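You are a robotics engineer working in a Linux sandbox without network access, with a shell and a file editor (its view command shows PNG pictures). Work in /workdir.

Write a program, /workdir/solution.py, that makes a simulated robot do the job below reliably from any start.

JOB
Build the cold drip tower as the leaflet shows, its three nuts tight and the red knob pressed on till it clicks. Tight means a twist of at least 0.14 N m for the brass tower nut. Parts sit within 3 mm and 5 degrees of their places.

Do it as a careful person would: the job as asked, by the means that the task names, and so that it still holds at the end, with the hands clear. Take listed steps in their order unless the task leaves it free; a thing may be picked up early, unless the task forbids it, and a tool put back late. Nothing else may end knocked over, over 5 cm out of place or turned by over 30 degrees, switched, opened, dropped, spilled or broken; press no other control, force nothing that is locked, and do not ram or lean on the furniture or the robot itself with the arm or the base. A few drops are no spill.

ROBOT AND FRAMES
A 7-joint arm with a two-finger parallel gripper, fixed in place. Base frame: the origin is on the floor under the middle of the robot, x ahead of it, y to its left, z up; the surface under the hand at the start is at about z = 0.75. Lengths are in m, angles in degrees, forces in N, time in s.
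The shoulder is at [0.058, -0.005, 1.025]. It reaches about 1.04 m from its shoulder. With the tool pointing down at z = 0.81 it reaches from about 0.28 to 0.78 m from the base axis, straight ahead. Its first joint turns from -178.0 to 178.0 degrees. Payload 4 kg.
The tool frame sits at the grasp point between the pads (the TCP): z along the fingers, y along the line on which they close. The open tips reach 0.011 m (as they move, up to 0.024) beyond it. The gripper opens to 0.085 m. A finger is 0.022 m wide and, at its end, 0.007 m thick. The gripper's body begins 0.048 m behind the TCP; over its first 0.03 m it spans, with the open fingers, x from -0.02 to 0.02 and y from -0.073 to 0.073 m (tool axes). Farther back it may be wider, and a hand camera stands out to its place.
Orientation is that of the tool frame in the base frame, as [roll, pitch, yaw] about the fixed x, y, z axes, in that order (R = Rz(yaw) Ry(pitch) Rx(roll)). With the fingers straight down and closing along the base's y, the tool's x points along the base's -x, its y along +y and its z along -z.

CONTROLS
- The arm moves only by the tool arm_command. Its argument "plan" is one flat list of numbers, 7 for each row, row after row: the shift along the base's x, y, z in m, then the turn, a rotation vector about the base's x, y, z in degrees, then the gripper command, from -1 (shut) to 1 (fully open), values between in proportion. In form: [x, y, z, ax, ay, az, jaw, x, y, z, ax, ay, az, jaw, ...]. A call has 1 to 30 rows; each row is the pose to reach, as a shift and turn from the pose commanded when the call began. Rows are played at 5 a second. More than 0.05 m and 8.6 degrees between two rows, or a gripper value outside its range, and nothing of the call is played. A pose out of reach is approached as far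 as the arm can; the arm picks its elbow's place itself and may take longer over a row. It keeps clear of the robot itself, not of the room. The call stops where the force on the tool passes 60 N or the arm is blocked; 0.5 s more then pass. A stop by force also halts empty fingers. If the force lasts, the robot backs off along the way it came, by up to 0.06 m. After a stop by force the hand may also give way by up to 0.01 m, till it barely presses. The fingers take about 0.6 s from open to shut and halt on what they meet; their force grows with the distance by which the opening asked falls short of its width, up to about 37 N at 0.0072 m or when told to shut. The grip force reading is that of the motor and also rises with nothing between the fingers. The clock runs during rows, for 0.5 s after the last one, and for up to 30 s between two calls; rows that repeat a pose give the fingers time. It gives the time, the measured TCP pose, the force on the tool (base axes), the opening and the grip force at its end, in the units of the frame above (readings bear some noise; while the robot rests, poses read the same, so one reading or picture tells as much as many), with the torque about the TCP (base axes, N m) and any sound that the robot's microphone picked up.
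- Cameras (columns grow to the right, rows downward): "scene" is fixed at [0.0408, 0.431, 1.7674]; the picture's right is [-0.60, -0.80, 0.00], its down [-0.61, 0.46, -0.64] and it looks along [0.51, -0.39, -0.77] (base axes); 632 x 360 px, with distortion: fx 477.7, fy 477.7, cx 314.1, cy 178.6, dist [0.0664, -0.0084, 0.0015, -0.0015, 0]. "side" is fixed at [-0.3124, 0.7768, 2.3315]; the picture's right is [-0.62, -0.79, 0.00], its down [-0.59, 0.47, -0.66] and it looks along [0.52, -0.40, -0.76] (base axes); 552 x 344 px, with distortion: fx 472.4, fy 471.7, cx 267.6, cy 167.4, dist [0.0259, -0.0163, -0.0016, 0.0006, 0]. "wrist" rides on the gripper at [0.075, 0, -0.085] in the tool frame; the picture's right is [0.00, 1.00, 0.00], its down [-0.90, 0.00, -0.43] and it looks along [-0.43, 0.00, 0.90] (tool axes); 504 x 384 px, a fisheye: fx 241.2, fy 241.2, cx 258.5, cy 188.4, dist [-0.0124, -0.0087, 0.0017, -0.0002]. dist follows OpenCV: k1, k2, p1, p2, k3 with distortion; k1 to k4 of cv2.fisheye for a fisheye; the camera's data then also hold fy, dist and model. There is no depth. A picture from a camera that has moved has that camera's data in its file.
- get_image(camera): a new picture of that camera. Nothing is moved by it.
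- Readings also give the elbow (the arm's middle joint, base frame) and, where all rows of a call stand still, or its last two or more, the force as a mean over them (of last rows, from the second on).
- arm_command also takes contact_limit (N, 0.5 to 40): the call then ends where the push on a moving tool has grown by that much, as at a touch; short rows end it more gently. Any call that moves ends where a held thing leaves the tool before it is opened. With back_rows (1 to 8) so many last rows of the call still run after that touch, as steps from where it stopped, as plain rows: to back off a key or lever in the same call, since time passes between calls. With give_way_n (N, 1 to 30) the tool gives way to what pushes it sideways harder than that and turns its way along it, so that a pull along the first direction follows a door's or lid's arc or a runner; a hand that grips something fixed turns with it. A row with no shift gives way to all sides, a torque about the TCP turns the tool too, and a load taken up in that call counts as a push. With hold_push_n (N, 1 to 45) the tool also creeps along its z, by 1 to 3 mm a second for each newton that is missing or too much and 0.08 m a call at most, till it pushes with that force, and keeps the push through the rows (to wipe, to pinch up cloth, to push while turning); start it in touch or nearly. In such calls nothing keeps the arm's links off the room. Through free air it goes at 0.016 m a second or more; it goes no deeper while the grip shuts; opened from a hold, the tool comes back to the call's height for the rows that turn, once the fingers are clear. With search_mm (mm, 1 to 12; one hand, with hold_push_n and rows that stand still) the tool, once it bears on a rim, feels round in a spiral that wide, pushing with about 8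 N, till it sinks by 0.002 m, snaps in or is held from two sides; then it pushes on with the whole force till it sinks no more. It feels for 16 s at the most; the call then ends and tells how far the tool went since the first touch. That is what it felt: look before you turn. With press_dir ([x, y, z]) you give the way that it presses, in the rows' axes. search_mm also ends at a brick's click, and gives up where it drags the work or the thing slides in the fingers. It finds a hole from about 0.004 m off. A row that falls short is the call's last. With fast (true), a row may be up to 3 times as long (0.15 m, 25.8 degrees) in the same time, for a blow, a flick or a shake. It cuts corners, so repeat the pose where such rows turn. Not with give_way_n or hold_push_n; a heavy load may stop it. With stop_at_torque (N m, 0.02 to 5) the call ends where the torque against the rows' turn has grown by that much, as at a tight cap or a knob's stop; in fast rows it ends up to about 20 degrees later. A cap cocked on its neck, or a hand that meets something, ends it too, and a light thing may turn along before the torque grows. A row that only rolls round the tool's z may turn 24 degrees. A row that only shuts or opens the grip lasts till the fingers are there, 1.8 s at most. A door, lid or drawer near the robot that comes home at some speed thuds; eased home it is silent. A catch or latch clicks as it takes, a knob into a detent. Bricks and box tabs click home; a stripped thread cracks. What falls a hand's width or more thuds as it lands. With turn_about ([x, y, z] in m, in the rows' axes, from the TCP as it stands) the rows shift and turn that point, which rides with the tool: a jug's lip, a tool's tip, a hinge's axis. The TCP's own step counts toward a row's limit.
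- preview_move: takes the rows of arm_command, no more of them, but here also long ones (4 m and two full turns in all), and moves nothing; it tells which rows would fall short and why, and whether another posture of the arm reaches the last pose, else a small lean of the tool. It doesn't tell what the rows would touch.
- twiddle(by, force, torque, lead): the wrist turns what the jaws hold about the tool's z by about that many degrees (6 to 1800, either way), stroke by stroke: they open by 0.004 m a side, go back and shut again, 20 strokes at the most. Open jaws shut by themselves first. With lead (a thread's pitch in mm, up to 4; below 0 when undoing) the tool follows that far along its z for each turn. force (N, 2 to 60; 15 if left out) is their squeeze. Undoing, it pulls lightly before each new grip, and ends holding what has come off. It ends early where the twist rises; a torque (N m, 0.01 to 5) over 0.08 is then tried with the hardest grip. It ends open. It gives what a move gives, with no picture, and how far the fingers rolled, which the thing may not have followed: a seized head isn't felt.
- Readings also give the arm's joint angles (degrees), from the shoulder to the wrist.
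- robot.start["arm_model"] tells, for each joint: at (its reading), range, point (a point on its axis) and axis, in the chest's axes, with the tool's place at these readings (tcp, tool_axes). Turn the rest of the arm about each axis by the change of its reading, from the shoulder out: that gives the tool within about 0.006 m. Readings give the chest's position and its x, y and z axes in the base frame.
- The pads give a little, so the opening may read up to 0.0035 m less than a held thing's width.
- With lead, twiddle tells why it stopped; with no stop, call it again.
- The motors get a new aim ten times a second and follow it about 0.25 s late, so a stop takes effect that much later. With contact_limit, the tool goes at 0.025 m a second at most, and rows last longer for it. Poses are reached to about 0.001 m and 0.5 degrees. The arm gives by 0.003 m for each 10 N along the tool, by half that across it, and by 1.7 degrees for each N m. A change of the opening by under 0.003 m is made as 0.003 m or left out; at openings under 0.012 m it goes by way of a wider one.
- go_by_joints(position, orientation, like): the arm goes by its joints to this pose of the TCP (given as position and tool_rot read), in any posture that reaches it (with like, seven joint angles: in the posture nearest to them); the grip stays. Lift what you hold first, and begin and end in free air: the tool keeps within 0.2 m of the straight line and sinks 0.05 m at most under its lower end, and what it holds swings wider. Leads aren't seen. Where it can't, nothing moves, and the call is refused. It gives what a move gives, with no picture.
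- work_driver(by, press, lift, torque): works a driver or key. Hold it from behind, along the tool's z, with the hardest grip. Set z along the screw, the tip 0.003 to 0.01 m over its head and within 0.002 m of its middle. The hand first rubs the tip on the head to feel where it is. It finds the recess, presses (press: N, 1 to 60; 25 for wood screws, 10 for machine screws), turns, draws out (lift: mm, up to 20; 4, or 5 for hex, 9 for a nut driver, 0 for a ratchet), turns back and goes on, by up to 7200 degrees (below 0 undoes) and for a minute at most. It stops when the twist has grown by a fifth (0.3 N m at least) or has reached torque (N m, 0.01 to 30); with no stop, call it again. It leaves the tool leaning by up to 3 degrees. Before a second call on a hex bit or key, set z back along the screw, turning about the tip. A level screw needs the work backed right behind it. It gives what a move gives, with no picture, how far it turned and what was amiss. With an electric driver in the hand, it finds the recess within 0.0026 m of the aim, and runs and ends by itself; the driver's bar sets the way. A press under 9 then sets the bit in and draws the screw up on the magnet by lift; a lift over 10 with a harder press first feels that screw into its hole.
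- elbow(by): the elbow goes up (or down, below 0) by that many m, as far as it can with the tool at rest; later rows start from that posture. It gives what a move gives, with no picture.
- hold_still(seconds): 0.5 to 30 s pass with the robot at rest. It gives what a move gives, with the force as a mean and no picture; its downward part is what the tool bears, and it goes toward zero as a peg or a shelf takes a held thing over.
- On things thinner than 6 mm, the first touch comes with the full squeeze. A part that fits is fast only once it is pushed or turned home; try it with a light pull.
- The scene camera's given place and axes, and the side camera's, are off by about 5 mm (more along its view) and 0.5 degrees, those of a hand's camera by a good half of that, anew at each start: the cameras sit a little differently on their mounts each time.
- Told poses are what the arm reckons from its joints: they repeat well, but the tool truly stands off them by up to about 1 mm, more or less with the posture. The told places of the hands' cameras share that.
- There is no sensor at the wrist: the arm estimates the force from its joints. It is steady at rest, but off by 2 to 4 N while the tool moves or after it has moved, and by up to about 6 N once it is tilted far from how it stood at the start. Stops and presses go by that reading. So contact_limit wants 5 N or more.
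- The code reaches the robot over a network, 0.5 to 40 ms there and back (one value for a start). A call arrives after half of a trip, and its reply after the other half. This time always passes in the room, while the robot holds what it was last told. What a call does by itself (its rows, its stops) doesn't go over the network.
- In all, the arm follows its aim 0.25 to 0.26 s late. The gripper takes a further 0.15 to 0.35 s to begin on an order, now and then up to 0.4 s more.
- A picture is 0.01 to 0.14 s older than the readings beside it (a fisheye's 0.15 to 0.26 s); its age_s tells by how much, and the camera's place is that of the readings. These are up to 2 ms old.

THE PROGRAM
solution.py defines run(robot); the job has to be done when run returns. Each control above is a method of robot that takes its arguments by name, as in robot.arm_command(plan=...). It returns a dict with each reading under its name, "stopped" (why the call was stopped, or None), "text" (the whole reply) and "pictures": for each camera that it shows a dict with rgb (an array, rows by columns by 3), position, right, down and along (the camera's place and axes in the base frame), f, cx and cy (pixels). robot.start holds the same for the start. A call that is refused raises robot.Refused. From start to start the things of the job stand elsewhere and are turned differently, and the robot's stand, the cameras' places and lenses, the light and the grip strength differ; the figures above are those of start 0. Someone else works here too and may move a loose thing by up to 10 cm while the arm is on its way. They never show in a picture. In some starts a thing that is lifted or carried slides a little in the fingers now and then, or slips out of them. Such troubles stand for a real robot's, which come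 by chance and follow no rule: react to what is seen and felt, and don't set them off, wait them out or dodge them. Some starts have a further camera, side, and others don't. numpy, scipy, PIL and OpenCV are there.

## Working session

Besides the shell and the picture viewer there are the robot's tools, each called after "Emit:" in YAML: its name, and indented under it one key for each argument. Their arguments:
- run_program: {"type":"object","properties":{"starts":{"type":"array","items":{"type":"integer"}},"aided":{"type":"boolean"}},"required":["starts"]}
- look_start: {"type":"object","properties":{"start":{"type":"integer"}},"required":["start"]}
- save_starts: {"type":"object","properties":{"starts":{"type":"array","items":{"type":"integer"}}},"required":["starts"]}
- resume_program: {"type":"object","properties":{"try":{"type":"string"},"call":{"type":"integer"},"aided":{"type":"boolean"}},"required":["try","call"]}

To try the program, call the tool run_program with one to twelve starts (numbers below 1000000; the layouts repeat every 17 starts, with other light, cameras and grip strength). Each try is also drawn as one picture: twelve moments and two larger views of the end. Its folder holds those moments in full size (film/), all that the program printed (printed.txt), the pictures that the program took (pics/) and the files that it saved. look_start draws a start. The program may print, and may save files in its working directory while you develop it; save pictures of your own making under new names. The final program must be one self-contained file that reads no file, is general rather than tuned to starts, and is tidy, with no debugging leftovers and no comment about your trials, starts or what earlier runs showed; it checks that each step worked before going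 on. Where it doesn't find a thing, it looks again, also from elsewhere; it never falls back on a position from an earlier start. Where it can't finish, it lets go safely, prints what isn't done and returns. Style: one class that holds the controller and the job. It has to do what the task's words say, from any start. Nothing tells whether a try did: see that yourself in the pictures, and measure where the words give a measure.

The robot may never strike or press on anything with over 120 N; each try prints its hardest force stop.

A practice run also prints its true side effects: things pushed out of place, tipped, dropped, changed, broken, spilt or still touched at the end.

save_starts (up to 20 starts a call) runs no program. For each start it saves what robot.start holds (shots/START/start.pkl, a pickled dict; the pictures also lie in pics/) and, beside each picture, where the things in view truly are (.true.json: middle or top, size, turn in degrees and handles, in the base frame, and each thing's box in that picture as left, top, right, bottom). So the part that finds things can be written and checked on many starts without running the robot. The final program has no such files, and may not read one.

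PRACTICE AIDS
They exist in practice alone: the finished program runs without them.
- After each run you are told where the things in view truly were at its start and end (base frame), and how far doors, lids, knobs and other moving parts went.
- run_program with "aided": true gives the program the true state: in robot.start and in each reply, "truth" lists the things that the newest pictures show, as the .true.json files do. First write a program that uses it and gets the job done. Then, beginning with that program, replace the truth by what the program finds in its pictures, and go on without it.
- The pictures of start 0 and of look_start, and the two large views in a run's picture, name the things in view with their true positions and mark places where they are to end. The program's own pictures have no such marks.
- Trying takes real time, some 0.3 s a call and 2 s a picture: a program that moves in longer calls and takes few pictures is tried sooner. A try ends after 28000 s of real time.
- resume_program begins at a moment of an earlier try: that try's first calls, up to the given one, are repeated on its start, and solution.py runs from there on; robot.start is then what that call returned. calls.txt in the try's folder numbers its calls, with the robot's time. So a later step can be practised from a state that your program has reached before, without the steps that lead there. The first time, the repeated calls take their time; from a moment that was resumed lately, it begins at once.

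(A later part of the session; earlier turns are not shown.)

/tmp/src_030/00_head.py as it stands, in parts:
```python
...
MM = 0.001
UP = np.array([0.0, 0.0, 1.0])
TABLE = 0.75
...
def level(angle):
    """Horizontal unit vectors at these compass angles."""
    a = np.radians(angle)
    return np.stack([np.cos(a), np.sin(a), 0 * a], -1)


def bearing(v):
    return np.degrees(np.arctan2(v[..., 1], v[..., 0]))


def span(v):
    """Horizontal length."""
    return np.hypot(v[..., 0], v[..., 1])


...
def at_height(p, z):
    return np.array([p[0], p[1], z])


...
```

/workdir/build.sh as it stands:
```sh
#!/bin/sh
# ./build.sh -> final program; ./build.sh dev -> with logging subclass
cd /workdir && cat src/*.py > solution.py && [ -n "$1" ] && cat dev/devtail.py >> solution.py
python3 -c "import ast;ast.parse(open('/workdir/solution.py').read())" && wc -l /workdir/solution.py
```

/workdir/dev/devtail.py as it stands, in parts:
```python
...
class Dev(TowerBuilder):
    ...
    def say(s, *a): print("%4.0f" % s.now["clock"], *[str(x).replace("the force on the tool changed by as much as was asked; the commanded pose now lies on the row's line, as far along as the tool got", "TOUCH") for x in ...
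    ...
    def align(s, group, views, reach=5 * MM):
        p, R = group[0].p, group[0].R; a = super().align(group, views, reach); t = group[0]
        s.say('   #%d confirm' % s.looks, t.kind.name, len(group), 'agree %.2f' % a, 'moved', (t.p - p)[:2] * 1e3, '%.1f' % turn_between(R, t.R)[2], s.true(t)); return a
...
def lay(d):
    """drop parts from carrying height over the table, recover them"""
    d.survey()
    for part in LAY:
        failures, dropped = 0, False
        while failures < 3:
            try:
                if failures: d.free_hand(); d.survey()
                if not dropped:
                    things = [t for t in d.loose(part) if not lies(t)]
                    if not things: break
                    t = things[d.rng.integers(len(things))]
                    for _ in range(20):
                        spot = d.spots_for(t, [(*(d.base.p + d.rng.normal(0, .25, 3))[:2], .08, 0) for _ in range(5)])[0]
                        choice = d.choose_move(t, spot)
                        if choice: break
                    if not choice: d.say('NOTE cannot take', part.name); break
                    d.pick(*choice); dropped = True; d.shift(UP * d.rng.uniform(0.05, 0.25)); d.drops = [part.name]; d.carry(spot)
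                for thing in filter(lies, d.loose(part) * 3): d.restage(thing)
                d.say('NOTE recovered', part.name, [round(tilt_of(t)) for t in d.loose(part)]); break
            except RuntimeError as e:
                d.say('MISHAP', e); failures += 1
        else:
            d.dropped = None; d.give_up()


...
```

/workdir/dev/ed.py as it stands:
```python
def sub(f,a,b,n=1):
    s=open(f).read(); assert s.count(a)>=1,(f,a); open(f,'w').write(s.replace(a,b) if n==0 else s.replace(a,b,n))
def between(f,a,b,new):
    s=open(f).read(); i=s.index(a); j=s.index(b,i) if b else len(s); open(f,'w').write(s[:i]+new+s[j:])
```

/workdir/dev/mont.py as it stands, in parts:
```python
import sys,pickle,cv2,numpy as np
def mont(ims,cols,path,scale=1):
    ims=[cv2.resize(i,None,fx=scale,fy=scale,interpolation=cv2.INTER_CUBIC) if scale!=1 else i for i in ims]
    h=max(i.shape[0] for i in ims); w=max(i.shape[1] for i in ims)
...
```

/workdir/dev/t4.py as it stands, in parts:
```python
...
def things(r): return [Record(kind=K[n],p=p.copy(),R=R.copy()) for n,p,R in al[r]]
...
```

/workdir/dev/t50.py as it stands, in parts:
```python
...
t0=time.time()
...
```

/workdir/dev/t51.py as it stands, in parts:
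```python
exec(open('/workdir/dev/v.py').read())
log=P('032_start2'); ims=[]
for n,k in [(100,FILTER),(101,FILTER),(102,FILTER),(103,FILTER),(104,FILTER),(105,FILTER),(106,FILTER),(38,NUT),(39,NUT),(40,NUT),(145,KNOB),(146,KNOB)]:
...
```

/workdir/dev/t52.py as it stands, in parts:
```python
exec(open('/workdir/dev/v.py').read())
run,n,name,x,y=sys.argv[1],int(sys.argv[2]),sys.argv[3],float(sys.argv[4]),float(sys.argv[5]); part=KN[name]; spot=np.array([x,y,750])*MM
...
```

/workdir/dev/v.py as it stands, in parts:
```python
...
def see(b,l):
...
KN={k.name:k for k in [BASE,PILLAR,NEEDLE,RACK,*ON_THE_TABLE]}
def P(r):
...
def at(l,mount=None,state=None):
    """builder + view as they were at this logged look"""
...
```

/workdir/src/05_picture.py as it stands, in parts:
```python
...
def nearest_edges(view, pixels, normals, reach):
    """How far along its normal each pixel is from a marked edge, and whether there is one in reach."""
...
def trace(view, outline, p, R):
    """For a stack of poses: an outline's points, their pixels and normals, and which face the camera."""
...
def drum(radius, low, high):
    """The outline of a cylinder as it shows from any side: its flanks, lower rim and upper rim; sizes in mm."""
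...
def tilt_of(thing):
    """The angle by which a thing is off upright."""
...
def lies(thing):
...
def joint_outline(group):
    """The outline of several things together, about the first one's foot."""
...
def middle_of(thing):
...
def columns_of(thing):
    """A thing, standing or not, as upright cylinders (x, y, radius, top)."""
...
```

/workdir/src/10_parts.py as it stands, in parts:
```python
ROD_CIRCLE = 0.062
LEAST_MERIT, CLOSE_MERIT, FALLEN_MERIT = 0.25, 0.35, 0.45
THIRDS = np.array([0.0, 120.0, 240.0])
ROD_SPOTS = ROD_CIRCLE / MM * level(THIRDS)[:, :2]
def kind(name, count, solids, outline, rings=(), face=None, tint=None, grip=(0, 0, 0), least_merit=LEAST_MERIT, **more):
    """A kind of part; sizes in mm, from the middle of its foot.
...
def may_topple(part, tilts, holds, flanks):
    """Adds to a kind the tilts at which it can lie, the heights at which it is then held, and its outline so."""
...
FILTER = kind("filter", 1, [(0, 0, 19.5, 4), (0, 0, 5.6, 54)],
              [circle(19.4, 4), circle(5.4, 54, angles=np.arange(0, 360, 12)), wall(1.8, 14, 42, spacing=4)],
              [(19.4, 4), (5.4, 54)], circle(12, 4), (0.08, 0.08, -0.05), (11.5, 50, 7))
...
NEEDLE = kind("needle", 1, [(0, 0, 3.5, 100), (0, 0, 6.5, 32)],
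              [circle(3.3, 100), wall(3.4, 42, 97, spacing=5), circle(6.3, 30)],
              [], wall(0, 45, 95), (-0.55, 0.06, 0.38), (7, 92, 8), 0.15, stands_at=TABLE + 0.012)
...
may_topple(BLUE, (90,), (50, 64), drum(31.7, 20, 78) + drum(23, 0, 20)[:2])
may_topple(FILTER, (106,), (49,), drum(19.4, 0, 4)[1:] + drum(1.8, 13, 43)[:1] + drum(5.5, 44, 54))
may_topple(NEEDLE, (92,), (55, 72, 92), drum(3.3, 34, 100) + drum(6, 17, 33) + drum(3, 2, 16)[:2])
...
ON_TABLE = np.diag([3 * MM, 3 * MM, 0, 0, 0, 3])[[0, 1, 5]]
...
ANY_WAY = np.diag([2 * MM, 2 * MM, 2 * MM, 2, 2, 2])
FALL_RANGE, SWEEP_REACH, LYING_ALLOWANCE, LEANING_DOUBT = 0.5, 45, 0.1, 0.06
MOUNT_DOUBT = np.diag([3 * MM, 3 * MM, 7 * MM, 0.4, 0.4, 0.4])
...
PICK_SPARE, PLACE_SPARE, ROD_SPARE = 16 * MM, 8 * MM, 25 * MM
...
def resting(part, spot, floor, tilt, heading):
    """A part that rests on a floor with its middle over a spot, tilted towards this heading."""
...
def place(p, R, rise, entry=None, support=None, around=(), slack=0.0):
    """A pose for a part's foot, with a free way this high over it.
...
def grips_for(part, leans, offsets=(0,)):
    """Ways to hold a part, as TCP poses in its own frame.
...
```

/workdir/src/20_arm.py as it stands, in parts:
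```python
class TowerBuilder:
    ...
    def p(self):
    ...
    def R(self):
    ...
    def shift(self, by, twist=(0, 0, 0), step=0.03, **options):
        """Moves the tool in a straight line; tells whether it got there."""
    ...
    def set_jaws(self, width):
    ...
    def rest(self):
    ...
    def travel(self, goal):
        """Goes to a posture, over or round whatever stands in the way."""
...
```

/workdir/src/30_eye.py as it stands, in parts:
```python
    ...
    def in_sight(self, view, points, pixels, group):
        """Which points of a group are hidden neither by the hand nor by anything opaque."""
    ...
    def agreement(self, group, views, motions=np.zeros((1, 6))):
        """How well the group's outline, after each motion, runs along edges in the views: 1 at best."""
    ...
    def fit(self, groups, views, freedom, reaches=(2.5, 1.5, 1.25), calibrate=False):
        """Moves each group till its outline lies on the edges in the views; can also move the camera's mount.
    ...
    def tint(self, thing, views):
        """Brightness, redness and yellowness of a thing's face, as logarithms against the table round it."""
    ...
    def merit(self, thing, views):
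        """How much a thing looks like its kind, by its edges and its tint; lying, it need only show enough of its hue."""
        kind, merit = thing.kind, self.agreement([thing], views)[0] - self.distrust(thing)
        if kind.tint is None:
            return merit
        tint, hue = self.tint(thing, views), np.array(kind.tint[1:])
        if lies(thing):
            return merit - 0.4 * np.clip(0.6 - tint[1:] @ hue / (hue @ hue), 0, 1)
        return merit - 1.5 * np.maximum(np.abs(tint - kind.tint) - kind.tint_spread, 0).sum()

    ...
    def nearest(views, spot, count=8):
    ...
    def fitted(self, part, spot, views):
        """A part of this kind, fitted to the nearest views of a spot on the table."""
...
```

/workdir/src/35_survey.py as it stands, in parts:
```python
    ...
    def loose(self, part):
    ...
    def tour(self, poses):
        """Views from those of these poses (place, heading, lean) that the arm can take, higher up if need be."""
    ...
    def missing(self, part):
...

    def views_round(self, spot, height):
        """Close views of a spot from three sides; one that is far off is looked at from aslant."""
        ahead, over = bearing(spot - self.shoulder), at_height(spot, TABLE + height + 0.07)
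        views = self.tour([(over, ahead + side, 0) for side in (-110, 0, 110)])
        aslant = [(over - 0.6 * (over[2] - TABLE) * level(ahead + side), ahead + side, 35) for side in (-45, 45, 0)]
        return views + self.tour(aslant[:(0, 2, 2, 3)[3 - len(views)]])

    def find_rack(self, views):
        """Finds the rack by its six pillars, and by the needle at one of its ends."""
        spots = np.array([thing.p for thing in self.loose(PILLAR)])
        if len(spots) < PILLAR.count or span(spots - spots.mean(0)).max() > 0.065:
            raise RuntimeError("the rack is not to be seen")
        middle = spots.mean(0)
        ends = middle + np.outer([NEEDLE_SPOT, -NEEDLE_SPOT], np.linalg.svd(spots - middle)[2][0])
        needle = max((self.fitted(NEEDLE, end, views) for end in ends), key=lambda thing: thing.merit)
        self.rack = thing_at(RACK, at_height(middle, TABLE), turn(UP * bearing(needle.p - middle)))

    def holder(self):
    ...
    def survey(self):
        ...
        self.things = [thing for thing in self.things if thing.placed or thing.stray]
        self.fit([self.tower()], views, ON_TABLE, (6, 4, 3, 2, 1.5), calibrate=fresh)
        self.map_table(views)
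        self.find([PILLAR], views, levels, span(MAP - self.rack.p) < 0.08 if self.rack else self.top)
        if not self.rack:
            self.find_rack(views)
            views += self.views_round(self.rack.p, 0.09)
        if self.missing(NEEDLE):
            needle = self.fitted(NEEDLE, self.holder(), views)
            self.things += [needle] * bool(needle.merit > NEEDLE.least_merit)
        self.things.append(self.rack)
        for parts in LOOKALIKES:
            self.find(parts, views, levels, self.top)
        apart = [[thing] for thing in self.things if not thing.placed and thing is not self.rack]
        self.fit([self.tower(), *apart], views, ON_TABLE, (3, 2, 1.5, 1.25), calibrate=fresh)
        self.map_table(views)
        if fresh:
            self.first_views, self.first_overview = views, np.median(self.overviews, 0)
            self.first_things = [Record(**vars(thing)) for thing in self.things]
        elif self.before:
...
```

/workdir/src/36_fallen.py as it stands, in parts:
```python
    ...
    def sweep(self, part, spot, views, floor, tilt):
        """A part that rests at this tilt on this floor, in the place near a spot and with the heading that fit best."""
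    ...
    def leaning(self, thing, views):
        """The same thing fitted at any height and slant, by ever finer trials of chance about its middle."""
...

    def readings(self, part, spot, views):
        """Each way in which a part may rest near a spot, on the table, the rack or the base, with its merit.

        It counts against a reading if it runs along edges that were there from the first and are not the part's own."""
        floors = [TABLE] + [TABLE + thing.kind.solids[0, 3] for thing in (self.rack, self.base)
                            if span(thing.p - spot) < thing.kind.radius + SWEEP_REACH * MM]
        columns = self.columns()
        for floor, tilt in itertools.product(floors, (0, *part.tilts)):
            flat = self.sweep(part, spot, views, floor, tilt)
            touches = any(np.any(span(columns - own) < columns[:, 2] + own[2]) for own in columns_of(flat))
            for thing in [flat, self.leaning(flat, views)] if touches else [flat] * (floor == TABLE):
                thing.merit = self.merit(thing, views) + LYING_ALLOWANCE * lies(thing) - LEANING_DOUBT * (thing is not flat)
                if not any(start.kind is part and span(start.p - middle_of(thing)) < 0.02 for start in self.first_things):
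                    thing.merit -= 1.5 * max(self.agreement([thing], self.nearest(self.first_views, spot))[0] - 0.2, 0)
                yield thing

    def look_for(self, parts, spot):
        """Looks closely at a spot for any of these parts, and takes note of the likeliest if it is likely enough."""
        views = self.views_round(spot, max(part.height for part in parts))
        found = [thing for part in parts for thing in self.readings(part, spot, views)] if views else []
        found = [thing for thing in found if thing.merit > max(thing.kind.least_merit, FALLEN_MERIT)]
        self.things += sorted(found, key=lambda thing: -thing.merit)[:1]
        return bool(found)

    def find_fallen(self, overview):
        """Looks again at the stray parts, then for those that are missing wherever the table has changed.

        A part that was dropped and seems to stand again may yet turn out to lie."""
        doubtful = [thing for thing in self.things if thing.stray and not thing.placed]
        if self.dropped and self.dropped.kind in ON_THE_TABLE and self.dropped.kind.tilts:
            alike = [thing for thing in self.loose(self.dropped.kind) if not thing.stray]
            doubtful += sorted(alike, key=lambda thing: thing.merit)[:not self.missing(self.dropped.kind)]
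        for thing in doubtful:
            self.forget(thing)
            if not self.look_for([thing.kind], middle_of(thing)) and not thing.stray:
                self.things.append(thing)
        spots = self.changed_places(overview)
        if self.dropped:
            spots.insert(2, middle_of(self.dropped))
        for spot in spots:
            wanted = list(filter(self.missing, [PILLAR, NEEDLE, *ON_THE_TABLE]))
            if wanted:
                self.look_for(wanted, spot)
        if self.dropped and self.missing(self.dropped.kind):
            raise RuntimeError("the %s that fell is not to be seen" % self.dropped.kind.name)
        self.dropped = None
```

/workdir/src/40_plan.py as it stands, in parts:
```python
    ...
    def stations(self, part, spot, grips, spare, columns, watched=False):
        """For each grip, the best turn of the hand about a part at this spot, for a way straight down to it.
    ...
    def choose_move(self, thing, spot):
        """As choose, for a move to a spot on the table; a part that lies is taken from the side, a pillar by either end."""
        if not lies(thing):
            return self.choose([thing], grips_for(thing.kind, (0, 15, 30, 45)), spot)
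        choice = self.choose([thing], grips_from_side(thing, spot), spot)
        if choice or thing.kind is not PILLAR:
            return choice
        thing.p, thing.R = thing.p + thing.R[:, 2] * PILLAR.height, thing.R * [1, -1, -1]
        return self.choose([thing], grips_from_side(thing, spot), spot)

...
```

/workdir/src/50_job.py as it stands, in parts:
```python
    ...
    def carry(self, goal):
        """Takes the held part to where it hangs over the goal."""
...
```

View /workdir/tmp/a.png

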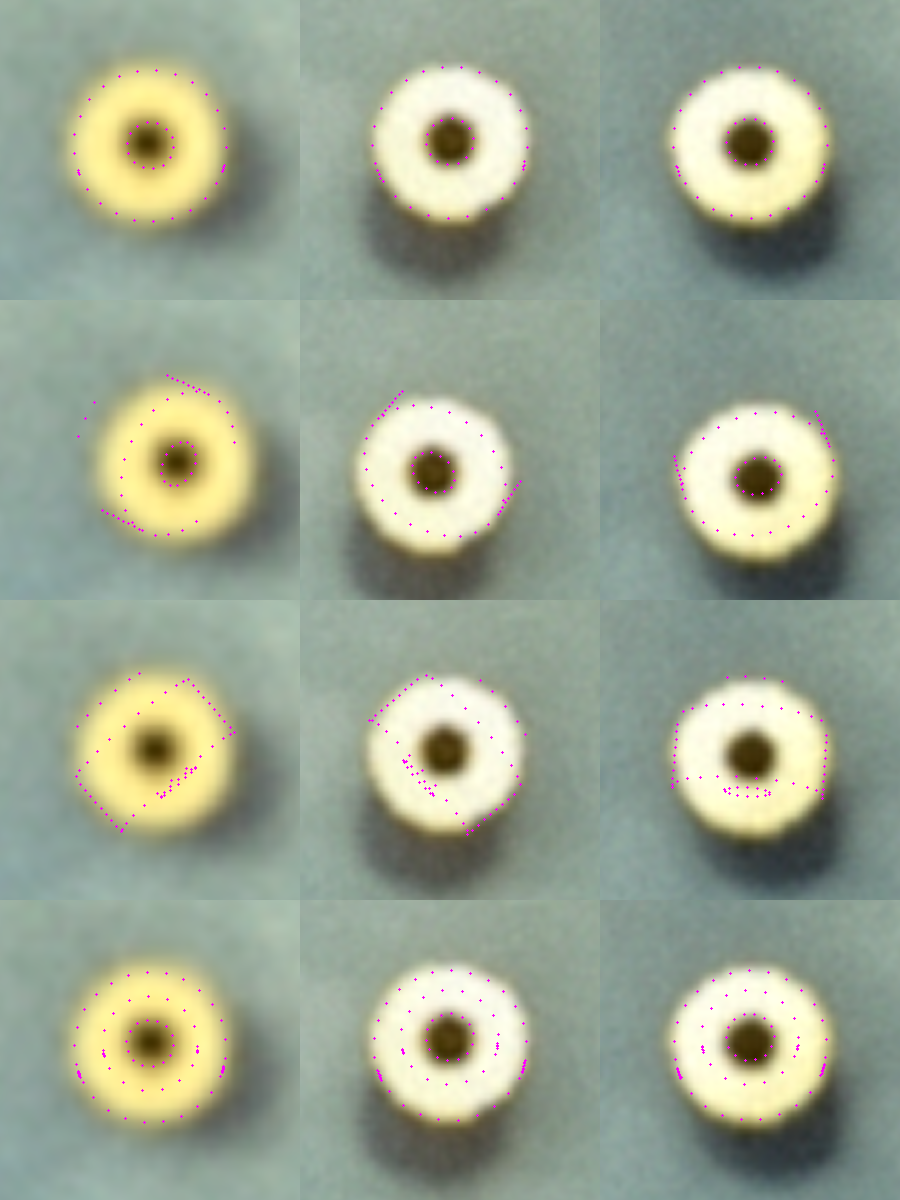

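```bash
cd /workdir && cat > dev/t53.py <<'E'
exec(open('/workdir/dev/v.py').read())
def snug(b,t,views,s=0.8):
    tot=[]
    for v in views:
        points,pixels,normals,facing=(x[0] for x in trace(v,joint_outline([t]),t.p[None],np.eye(3)[None]))
        seen=facing&b.in_sight(v,points,pixels,[t]); gap,w=nearest_edges(v,pixels[seen],normals[seen],2)
        tot+=list(w*np.exp(-(gap/s)**2))
    return np.mean(tot)
for run,n,name,x,y,true in [('032_start1',35,'nut',357.6,-658,0),('032_start1',55,'nut',357.6,-658,0),('032_start2',35,'nut',492,-617,90),('032_start2',125,'knob',372,-426,90),('032_start2',167,'knob',355,-364,0),('032_start2',100,'filter',410,-314,106),('032_start2',72,'filter',410,-314,106)]:
    part=KN[name]; spot=np.array([x,y,750])*MM
    log=P(run); b,v=at(log[n]); views=[see(b,log[k]) for k in range(n,n+3)]; b.things=[t for t in b.things if span(t.p-spot)>.02]
    print(name,true,end=': ')
    for tilt in (0,*part.tilts):
        t=b.sweep(part,spot,views,TABLE,tilt); print(tilt,'%.2f/%.2f/%.2f'%(b.agreement([t],views)[0],snug(b,t,views),b.merit(t,views)),end=' | ')
    print([round(float(np.degrees(np.arctan2(span(v.eye-spot),v.eye[2]-TABLE)))) for v in views])
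E
python3 dev/t53.py
```

```text
nut 0: 0 0.91/0.83/0.82 | 51 0.75/0.49/0.75 | 90 0.40/0.36/0.40 | 180 0.73/0.58/0.73 | [6, 11, 11]
nut 0: 0 0.91/0.87/0.84 | 51 0.71/0.47/0.71 | 90 0.40/0.38/0.40 | 180 0.71/0.59/0.71 | [6, 10, 10]
nut 90: 0 0.35/0.36/0.28 | 51 0.49/0.49/0.49 | 90 0.60/0.62/0.60 | 180 0.35/0.36/0.35 | [11, 11, 44]
knob 90: 0 0.52/0.32/0.51 | 90 0.66/0.62/0.66 | 180 0.45/0.35/0.45 | [24, 24, 24]
knob 0: 0 0.83/0.70/0.83 | 90 0.46/0.45/0.46 | 180 0.65/0.60/0.65 | [24, 24, 24]
filter 106: 0 0.07/0.13/0.07 | 106 0.45/0.44/0.37 | [20, 20, 20]
filter 106: 0 0.05/0.16/0.05 | 106 0.44/0.48/0.33 | [20, 20, 20]
```

```bash
cd /workdir && cat > dev/t54.py <<'E'
exec(open('/workdir/dev/v.py').read())
log=P('032_start2'); b,v=at(log[100]); views=[see(b,log[k]) for k in (72,73,74,100,101,102,103,104)]
spot=np.array([.391,-.301,.75])
def sc(disc=4,rs=1.8,s0=13,rh=5.5,h0=44,h1=54,rd=19.4,tilt=106,d0=0):
    FILTER.flanks=drum(rd,d0,disc)[1:]+drum(rs,s0,h0-1)[:1]+drum(rh,h0,h1)
    t=resting(FILTER,spot,TABLE,tilt,126.); b.fit([[t]],views,ON_TABLE); b.fit([[t]],views,ON_TABLE)
    return round(b.agreement([t],views)[0],3),[round(b.agreement([t],[v])[0],2).item() for v in views]
print(sc())
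best=dict(disc=2.5,rs=1.8,s0=13,rh=5.5,h0=44,h1=54,rd=19.4,tilt=105,d0=0)
for it in range(2):
  for k,vals in dict(disc=(1.5,2,2.5,3,3.5,4),rs=(1.3,1.5,1.8,2.1,2.4),s0=(6,13,20),rh=(5,5.5,6),h0=(42,43,44,45),h1=(52,53,54,55),rd=(19,19.4,20),tilt=(104,105,106)).items():
    r=[sc(**{**best,k:x})[0] for x in vals]; best[k]=vals[int(np.argmax(r))]
    if it: print(k,vals,np.array(r))
print(best,sc(**best))
E
python3 dev/t54.py
```

```text
(np.float64(0.611), [0.58, 0.54, 0.59, 0.6, 0.55, 0.56, 0.71, 0.58])
disc (1.5, 2, 2.5, 3, 3.5, 4) [0.63 0.59 0.63 0.66 0.67 0.67]
rs (1.3, 1.5, 1.8, 2.1, 2.4) [0.67 0.67 0.67 0.64 0.6 ]
s0 (6, 13, 20) [0.62 0.65 0.67]
rh (5, 5.5, 6) [0.67 0.67 0.66]
h0 (42, 43, 44, 45) [0.67 0.65 0.62 0.6 ]
h1 (52, 53, 54, 55) [0.65 0.67 0.67 0.67]
rd (19, 19.4, 20) [0.67 0.66 0.62]
tilt (104, 105, 106) [0.67 0.67 0.67]
{'disc': 4, 'rs': 1.5, 's0': 20, 'rh': 5.5, 'h0': 42, 'h1': 54, 'rd': 19, 'tilt': 104, 'd0': 0} (np.float64(0.671), [0.63, 0.74, 0.56, 0.63, 0.75, 0.57, 0.72, 0.51])
```

```bash
cd /workdir && cat > dev/t55.py <<'E'
exec(open('/workdir/dev/v.py').read())
log=P('032_start2'); b,v=at(log[100]); spot=np.array([.41,-.314,.75])
print([(t.kind.name,(t.p*1e3).round()) for t in b.things if span(t.p-spot)<.15])
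for fl in (FILTER.flanks, drum(19.2,0,3.5)[1:]+drum(1.6,20,41)[:1]+drum(5.5,42,54)):
  FILTER.flanks=fl
  for ns in ((72,73,74),(100,101,102)):
    views=[see(b,log[k]) for k in ns]
    t=b.sweep(FILTER,spot,views,TABLE,106); r=lambda: print('%.2f'%b.agreement([t],views)[0],middle_of(t)*1e3,'%.1f'%bearing(t.R[:,2]),end=' | ')
    r(); b.fit([[t]],views,ON_TABLE); r(); b.align([t],views,2*MM); r(); print()
E
python3 dev/t55.py
```

```text
[('nut', array([ 434., -261.,  750.]))]
0.44 [ 390.95 -300.71  762.73] 125.4 | 0.44 [ 390.96 -300.65  762.73] 125.5 | 0.59 [ 392.11 -302.68  762.73] 124.6 | 
0.45 [ 390.86 -301.07  762.73] 125.8 | 0.45 [ 390.89 -301.11  762.73] 126.0 | 0.59 [ 391.85 -302.65  762.73] 124.8 | 
0.65 [ 391.8  -301.95  762.73] 125.1 | 0.65 [ 391.77 -302.15  762.73] 124.5 | 0.65 [ 391.76 -302.19  762.73] 124.5 | 
0.66 [ 391.55 -302.09  762.73] 124.9 | 0.66 [ 391.5  -302.2   762.73] 124.5 | 0.66 [ 391.5  -302.23  762.73] 124.5 | 
```

```bash
cd /workdir && python3 - <<'E'
exec(open('dev/ed.py').read())
f='src/10_parts.py'
sub(f,"drum(19.4, 0, 4)[1:] + drum(1.8, 13, 43)[:1] + drum(5.5, 44, 54))","drum(19.2, 0, 3.5)[1:] + drum(1.6, 20, 41)[:1] + drum(5.5, 42, 54))")
sub(f,"may_topple(FILTER, (106,), (49,),","may_topple(FILTER, (105,), (48,),")
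sub(f,"0.25, 0.35, 0.45\n","0.25, 0.35, 0.35\n")
sub(f,"FALL_RANGE, SWEEP_REACH, LYING_ALLOWANCE, LEANING_DOUBT = 0.5, 45, 0.1, 0.06","FALL_RANGE, SWEEP_REACH, LEANING_DOUBT = 0.5, 45, 0.1")
f='src/30_eye.py'
sub(f,'''by its edges and its tint; lying, it need only show enough of its hue."""''','''by its edges and its tint; a stray need only show enough of its hue."""''')
sub(f,'''        if lies(thing):
            return merit - 0.4 * np.clip(0.6 - tint[1:] @ hue / (hue @ hue), 0, 1)''','''        if thing.stray:
            return merit - 0.4 * np.clip((0.6 * hue - tint[1:]) @ hue / max(hue @ hue, 0.09), 0, 1)''')
f='src/35_survey.py'
between(f,"    def views_round(","    def find_rack(",'''    def views_round(self, spot, height):
        """Close, slanting views of a spot from three sides; one that is far off is seen from the near side only."""
        ahead, over = bearing(spot - self.shoulder), at_height(spot, TABLE + height + 0.07)
        views = self.tour([(over + 0.03 * level(ahead + side), ahead + side, 0) for side in (-110, 0, 110)])
        aslant = [(over - 0.15 * level(ahead + side), ahead + side, 35) for side in (-45, 45, 0)]
        return views + self.tour(aslant[:(0, 2, 2, 3)[3 - len(views)]])

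''')
sub(f,'''            needle = self.fitted(NEEDLE, self.holder(), views)
            self.things += [needle] * bool(needle.merit > NEEDLE.least_merit)
''','''            needle = self.fitted(NEEDLE, self.holder(), views)
            if needle.merit > NEEDLE.least_merit:
                self.things.append(needle)
''')
f='src/36_fallen.py'
between(f,"    def readings(","    def look_for(",'''    def has_strayed(self, thing):
        """Whether no part of this kind stood at its place at first."""
        return not any(first.kind is thing.kind and span(first.p - middle_of(thing)) < 8 * MM for first in self.first_things)

    def readings(self, part, spot, views):
        """Each way in which a part may rest near a spot, on the table, the rack or the base, with its merit.

        It counts against a reading if it runs along edges that were there from the first and are not the part's own."""
        floors = [TABLE] + [TABLE + thing.kind.solids[0, 3] for thing in (self.rack, self.base)
                            if span(thing.p - spot) < thing.kind.radius + SWEEP_REACH * MM]
        columns, found = self.columns(), []
        for floor, tilt in itertools.product(floors, (0, *part.tilts)):
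            flat = self.sweep(part, spot, views, floor, tilt)
            touches = any(np.any(span(columns - own) < columns[:, 2] + own[2]) for own in columns_of(flat))
            if touches or floor == TABLE:
                found.append((flat, 0))
            if touches:
                found.append((self.leaning(flat, views), LEANING_DOUBT))
        for thing, doubt in found:
            x, y, z = middle_of(thing)
            if self.has_strayed(thing):
                doubt += 1.5 * max(self.agreement([thing], self.nearest(self.first_views, spot))[0] - 0.2, 0)
            thing.merit = self.merit(thing, views) - doubt
            if not np.any((span(columns[:, :2] - (x, y)) < columns[:, 2]) & (z < columns[:, 3] + 2 * MM)):
                yield thing

''')
sub(f,'''            alike = [thing for thing in self.loose(self.dropped.kind) if not thing.stray]
            doubtful += sorted(alike, key=lambda thing: thing.merit)[:not self.missing(self.dropped.kind)]
''','''            doubtful += [thing for thing in self.loose(self.dropped.kind) if not thing.stray and self.has_strayed(thing)]
''')
sub('src/40_plan.py',"grips_for(thing.kind, (0, 15, 30, 45)), spot)","grips_for(thing.kind, (0, 15, 30, 45, 60)), spot)")
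E
grep -nE "\] \* [a-z(]|\) \* \(?(lies|bool|len|thing|part)" src/*.py | cut -c1-190
```

```text
src/05_picture.py:30:    profile = lookup(view.image, pixels[:, None] + steps[:, None] * normals[:, None], cv2.INTER_CUBIC)
src/05_picture.py:108:    return thing.p + thing.R[:, 2] * thing.kind.height / 2
src/10_parts.py:178:            p = UP * height - R[:, 2] * (tip_reach(part.width) - depth)
src/20_arm.py:92:            R = R @ (np.eye(3) + np.sin(angle)[:, None, None] * cross + (1 - np.cos(angle))[:, None, None] * (cross @ cross))
src/20_arm.py:107:        q[:, 5] = np.arctan2(rest[:, 0, 2] * np.cos(q[:, 4]) - rest[:, 1, 2] * np.sin(q[:, 4]), rest[:, 2, 2])
src/20_arm.py:147:        forearm = joints[:, [3]] + np.linspace(0, 1, 8)[:, None] * (joints[:, [5]] - joints[:, [3]])
src/20_arm.py:203:            sidesteps = chance.normal(0, 0.07, (2, 3)) * [1, 1, 0] * (attempt % 4 > 1)
src/20_arm.py:206:            yield up + [self.within_limits(drawn_in)] * (attempt % 2) + down[::-1]
src/30_eye.py:38:        hidden = (below_top > 0) & (span(offsets - nearest[..., None] * rays[..., :2]) < columns[:, 2] - 1.5 * MM)
src/30_eye.py:167:        on_top = lookup(self.top, cell_of(self.shoulder + ways[:, None] * distances[:, None]), cv2.INTER_NEAREST) > 0
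src/30_eye.py:224:        self.search(group, views, *ranges, *[([0, 0, 0, 0, 0, 0.6 * reach / MM], steps // 2)] * group[0].kind.three_armed)
src/30_eye.py:257:        freedom += [swing(UP, 1), swing(x, 0.3)] * part.kind.three_armed
src/36_fallen.py:11:        pixels = flat * (1 + camera["dist"][0] * span(flat)[..., None] ** 2) * camera["f"] + (camera["cx"], camera["cy"])
src/36_fallen.py:36:            waves = level(2 * bearing(ahead - here) + 180)[..., :2] * facing[..., None]
src/40_plan.py:12:                     [support] * (task.kind is FILTER))
src/40_plan.py:88:        for side in (180, 130, -130, 90, -90) * lies(thing):
src/40_plan.py:123:        columns = [others - [*haul.shift[:2] * share, 0, 0] for share in np.linspace(0, 1, 6)]
```

```bash
cd /workdir && python3 - <<'E'
exec(open('dev/ed.py').read())
f='dev/devtail.py'
sub(f,"d.shift(UP * d.rng.uniform(0.05, 0.25)); d.drops = [part.name]; d.carry(spot)","""d.shift(UP * d.rng.uniform(0.04, 0.12))
                    d.travel(d.stations(part, place(spot.p, spot.R, 0.13), [d.grip], PLACE_SPARE, d.columns())[0].q)
                    d.shift(np.zeros(3), d.R @ [d.rng.uniform(-25, 25), -d.rng.uniform(25, 55), 0]); d.say('DROP', part.name, d.held.p * 1e3, 'tilt %.0f' % tilt_of(d.held))
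                    d.set_jaws(d.width + 0.012); d.rest(); d.set_jaws(0); raise RuntimeError('dropped on purpose')""")
E
sed -i 's/^LAY = .*/LAY = [NUT, NUT, KNOB, NUT, FILTER, NUT, PILLAR, NEEDLE]/' dev/devtail.py; python3 dev/t50.py | tail -6; ./build.sh dev
```

```text
carafe 90 0 (np.float64(12.0), array([-53.,  65.,  -0.,  39.,  26.,  81.,  89.]), array([-4.15,  0.  , 41.94])) 0.6s
-0.09071996480321654 0.0
-0.10687490753793427 50.99999999999999
0.14731715330760772 89.99999999999999
0.06308081691444267 180.0
0.4841766357421875
1807 /workdir/solution.py
```

Emit:
run_program:
  starts: [1,3,5,8]
  aided: true

```text
start 1: the program ran to its end; ended at 3064 s after 1947 calls; force stops 0; side effects: drip nut2 on the floor; picture: runs/033_start1/film.png
truly, at the start (base frame, m): tower base middle [0.412, -0.451, 0.877], turned -137.0 degrees; wooden pillar middle [0.508, -0.149, 0.81], turned -154.0 degrees; wooden pillar middle [0.531, -0.195, 0.81], turned -154.0 degrees; wooden pillar middle [0.463, -0.17, 0.81], turned -154.0 degrees; ring shelf middle [0.648, -0.103, 0.756], turned 121.0 degrees; wooden pillar middle [0.486, -0.217, 0.81], turned -154.0 degrees; wooden pillar middle [0.418, -0.192, 0.81], turned -154.0 degrees; wooden pillar middle [0.441, -0.239, 0.81], turned -154.0 degrees; ring shelf middle [0.751, -0.413, 0.756], turned 118.0 degrees; banded carafe middle [0.591, -0.329, 0.785], turned -173.0 degrees; carafe funnel middle [0.103, -0.537, 0.758], turned 0.0 degrees; amber grounds glass middle [0.197, -0.344, 0.781], turned 110.0 degrees; steel filter middle [0.184, -0.805, 0.777], turned 146.0 degrees; spreader dish middle [0.236, -0.477, 0.757], turned -180.0 degrees; blue water glass middle [-0.046, -0.575,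 0.789], turned -129.0 degrees; valve needle middle [0.386, -0.236, 0.812], turned -154.0 degrees
truly, at the end (base frame, m): tower base middle [0.412, -0.451, 0.877], turned -137.0 degrees; wooden pillar middle [0.508, -0.149, 0.81], turned -154.0 degrees; wooden pillar middle [0.531, -0.195, 0.81], turned -154.0 degrees; wooden pillar middle [0.463, -0.17, 0.81], turned -154.0 degrees; ring shelf middle [0.648, -0.103, 0.756], turned 121.0 degrees; wooden pillar middle [0.06, -0.42, 0.8], turned -162.0 degrees; wooden pillar middle [0.418, -0.192, 0.81], turned -154.0 degrees; wooden pillar middle [0.441, -0.239, 0.81], turned -154.0 degrees; ring shelf middle [0.751, -0.413, 0.756], turned 118.0 degrees; banded carafe middle [0.591, -0.329, 0.785], turned -173.0 degrees; carafe funnel middle [0.102, -0.537, 0.758], turned 0.0 degrees; amber grounds glass middle [0.198, -0.342, 0.781], turned 109.0 degrees; steel filter middle [0.152, -0.502, 0.762], turned -152.0 degrees; spreader dish middle [0.238, -0.481, 0.757], turned -179.0 degrees; blue water glass middle [-0.046, -0.575, 0.789], turned -129.0 degrees; valve needle middle [0.372, -0.377, 0.756], turned 116.0 degrees

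start 3: the program ran to its end; ended at 3718 s after 2663 calls; force stops 0; side effects: drip nut0 is still touched; picture: runs/033_start3/film.png
truly, at the start (base frame, m): tower base middle [0.478, -0.418, 0.877], turned -127.0 degrees; wooden pillar middle [0.569, -0.108, 0.81], turned -172.0 degrees; wooden pillar middle [0.576, -0.159, 0.81], turned -172.0 degrees; wooden pillar middle [0.519, -0.114, 0.81], turned -172.0 degrees; ring shelf middle [0.808, -0.222, 0.756], turned -49.0 degrees; wooden pillar middle [0.526, -0.166, 0.81], turned -172.0 degrees; wooden pillar middle [0.47, -0.121, 0.81], turned -172.0 degrees; wooden pillar middle [0.477, -0.173, 0.81], turned -172.0 degrees; ring shelf middle [0.686, -0.351, 0.756], turned 118.0 degrees; banded carafe middle [0.31, -0.245, 0.785], turned 167.0 degrees; carafe funnel middle [0.221, -0.337, 0.758], turned 75.0 degrees; amber grounds glass middle [0.237, -0.584, 0.781], turned 2.0 degrees; steel filter middle [0.322, -0.627, 0.777], turned 22.0 degrees; spreader dish middle [0.155, -0.636, 0.757], turned -134.0 degrees; blue water glass middle [0.188, -0.818, 0.789], turned 36.0 degrees; valve needle middle [0.426, -0.153, 0.812], turned -172.0 degrees
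truly, at the end (base frame, m): tower base middle [0.478, -0.418, 0.877], turned -127.0 degrees; wooden pillar middle [0.569, -0.108, 0.81], turned -173.0 degrees; wooden pillar middle [0.576, -0.159, 0.81], turned -173.0 degrees; wooden pillar middle [0.652, 0.151, 0.8], turned -9.0 degrees; ring shelf middle [0.808, -0.222, 0.756], turned -49.0 degrees; wooden pillar middle [0.526, -0.165, 0.81], turned -173.0 degrees; wooden pillar middle [0.47, -0.121, 0.81], turned -172.0 degrees; wooden pillar middle [0.481, -0.173, 0.811], turned -171.0 degrees; ring shelf middle [0.686, -0.351, 0.756], turned 118.0 degrees; banded carafe middle [0.31, -0.245, 0.785], turned 167.0 degrees; carafe funnel middle [0.221, -0.336, 0.758], turned 75.0 degrees; amber grounds glass middle [0.237, -0.584, 0.781], turned 2.0 degrees; steel filter middle [0.573, 0.049, 0.777], turned -147.0 degrees; spreader dish middle [0.155, -0.636, 0.757], turned -134.0 degrees; blue water glass middle [0.188, -0.818, 0.789], turned 36.0 degrees; valve needle middle [0.438, -0.159, 0.806], turned -127.0 degrees

start 5: the program ran to its end; ended at 1915 s after 1384 calls; force stops 0; side effects: none; picture: runs/033_start5/film.png
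truly, at the start (base frame, m): tower base middle [0.414, -0.426, 0.877], turned 52.0 degrees; wooden pillar middle [0.54, -0.136, 0.81], turned -129.0 degrees; wooden pillar middle [0.58, -0.169, 0.81], turned -129.0 degrees; wooden pillar middle [0.508, -0.175, 0.81], turned -129.0 degrees; ring shelf middle [0.733, -0.22, 0.756], turned -42.0 degrees; wooden pillar middle [0.549, -0.207, 0.81], turned -129.0 degrees; wooden pillar middle [0.477, -0.213, 0.81], turned -129.0 degrees; wooden pillar middle [0.517, -0.246, 0.81], turned -129.0 degrees; ring shelf middle [0.659, -0.419, 0.756], turned -133.0 degrees; banded carafe middle [0.266, -0.485, 0.785], turned 23.0 degrees; carafe funnel middle [0.204, -0.742, 0.758], turned 161.0 degrees; amber grounds glass middle [0.195, -0.616, 0.781], turned 6.0 degrees; steel filter middle [0.048, -0.533, 0.777], turned -138.0 degrees; spreader dish middle [0.342, -0.614, 0.757], turned -4.0 degrees; blue water glass middle [0.111, -0.848, 0.789], turned 102.0 degrees; valve needle middle [0.467, -0.267, 0.812], turned -129.0 degrees
truly, at the end (base frame, m): tower base middle [0.414, -0.426, 0.877], turned 52.0 degrees; wooden pillar middle [0.539, -0.136, 0.81], turned -129.0 degrees; wooden pillar middle [0.58, -0.169, 0.81], turned -129.0 degrees; wooden pillar middle [0.508, -0.175, 0.81], turned -129.0 degrees; ring shelf middle [0.733, -0.22, 0.756], turned -42.0 degrees; wooden pillar middle [-0.026, -0.523, 0.8], turned -106.0 degrees; wooden pillar middle [0.477, -0.214, 0.81], turned -129.0 degrees; wooden pillar middle [0.517, -0.246, 0.81], turned -129.0 degrees; ring shelf middle [0.659, -0.419, 0.756], turned -133.0 degrees; banded carafe middle [0.266, -0.485, 0.785], turned 23.0 degrees; carafe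 funnel middle [0.204, -0.742, 0.758], turned 161.0 degrees; amber grounds glass middle [0.195, -0.623, 0.781], turned 10.0 degrees; steel filter middle [0.086, -0.468, 0.777], turned -140.0 degrees; spreader dish middle [0.342, -0.614, 0.757], turned -4.0 degrees; blue water glass middle [0.111, -0.848, 0.789], turned 102.0 degrees; valve needle middle [0.467, -0.267, 0.812], turned -112.0 degrees

start 8: the program ran to its end; ended at 2821 s after 1965 calls; force stops 0; side effects: none; picture: runs/033_start8/film.png
truly, at the start (base frame, m): tower base middle [0.597, -0.026, 0.877], turned -84.0 degrees; wooden pillar middle [0.562, 0.275, 0.81], turned -98.0 degrees; wooden pillar middle [0.614, 0.268, 0.81], turned -98.0 degrees; wooden pillar middle [0.556, 0.226, 0.81], turned -98.0 degrees; ring shelf middle [0.413, 0.264, 0.756], turned 87.0 degrees; wooden pillar middle [0.607, 0.219, 0.81], turned -98.0 degrees; wooden pillar middle [0.549, 0.176, 0.81], turned -98.0 degrees; wooden pillar middle [0.601, 0.169, 0.81], turned -98.0 degrees; ring shelf middle [0.836, 0.227, 0.756], turned -138.0 degrees; banded carafe middle [0.428, -0.016, 0.785], turned 106.0 degrees; carafe funnel middle [0.587, -0.293, 0.758], turned 178.0 degrees; amber grounds glass middle [0.35, -0.319, 0.781], turned 64.0 degrees; steel filter middle [0.47, -0.162, 0.777], turned 177.0 degrees; spreader dish middle [0.561, -0.452, 0.757], turned -3.0 degrees; blue water glass middle [0.715, -0.212, 0.789], turned 13.0 degrees; valve needle middle [0.568, 0.125, 0.812], turned -98.0 degrees
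truly, at the end (base frame, m): tower base middle [0.597, -0.026, 0.877], turned -84.0 degrees; wooden pillar middle [0.563, 0.275, 0.81], turned -98.0 degrees; wooden pillar middle [0.614, 0.268, 0.81], turned -98.0 degrees; wooden pillar middle [0.556, 0.225, 0.81], turned -98.0 degrees; ring shelf middle [0.413, 0.264, 0.756], turned 87.0 degrees; wooden pillar middle [0.33, 0.36, 0.8], turned 20.0 degrees; wooden pillar middle [0.549, 0.176, 0.81], turned -98.0 degrees; wooden pillar middle [0.6, 0.169, 0.81], turned -98.0 degrees; ring shelf middle [0.836, 0.227, 0.756], turned -138.0 degrees; banded carafe middle [0.428, -0.016, 0.785], turned 106.0 degrees; carafe funnel middle [0.587, -0.293, 0.758], turned 178.0 degrees; amber grounds glass middle [0.35, -0.319, 0.781], turned 64.0 degrees; steel filter middle [0.433, -0.194, 0.777], turned 155.0 degrees; spreader dish middle [0.561, -0.452, 0.757], turned -3.0 degrees; blue water glass middle [0.715, -0.212, 0.789], turned 13.0 degrees; valve needle middle [0.593, 0.129, 0.777], turned -94.0 degrees
```

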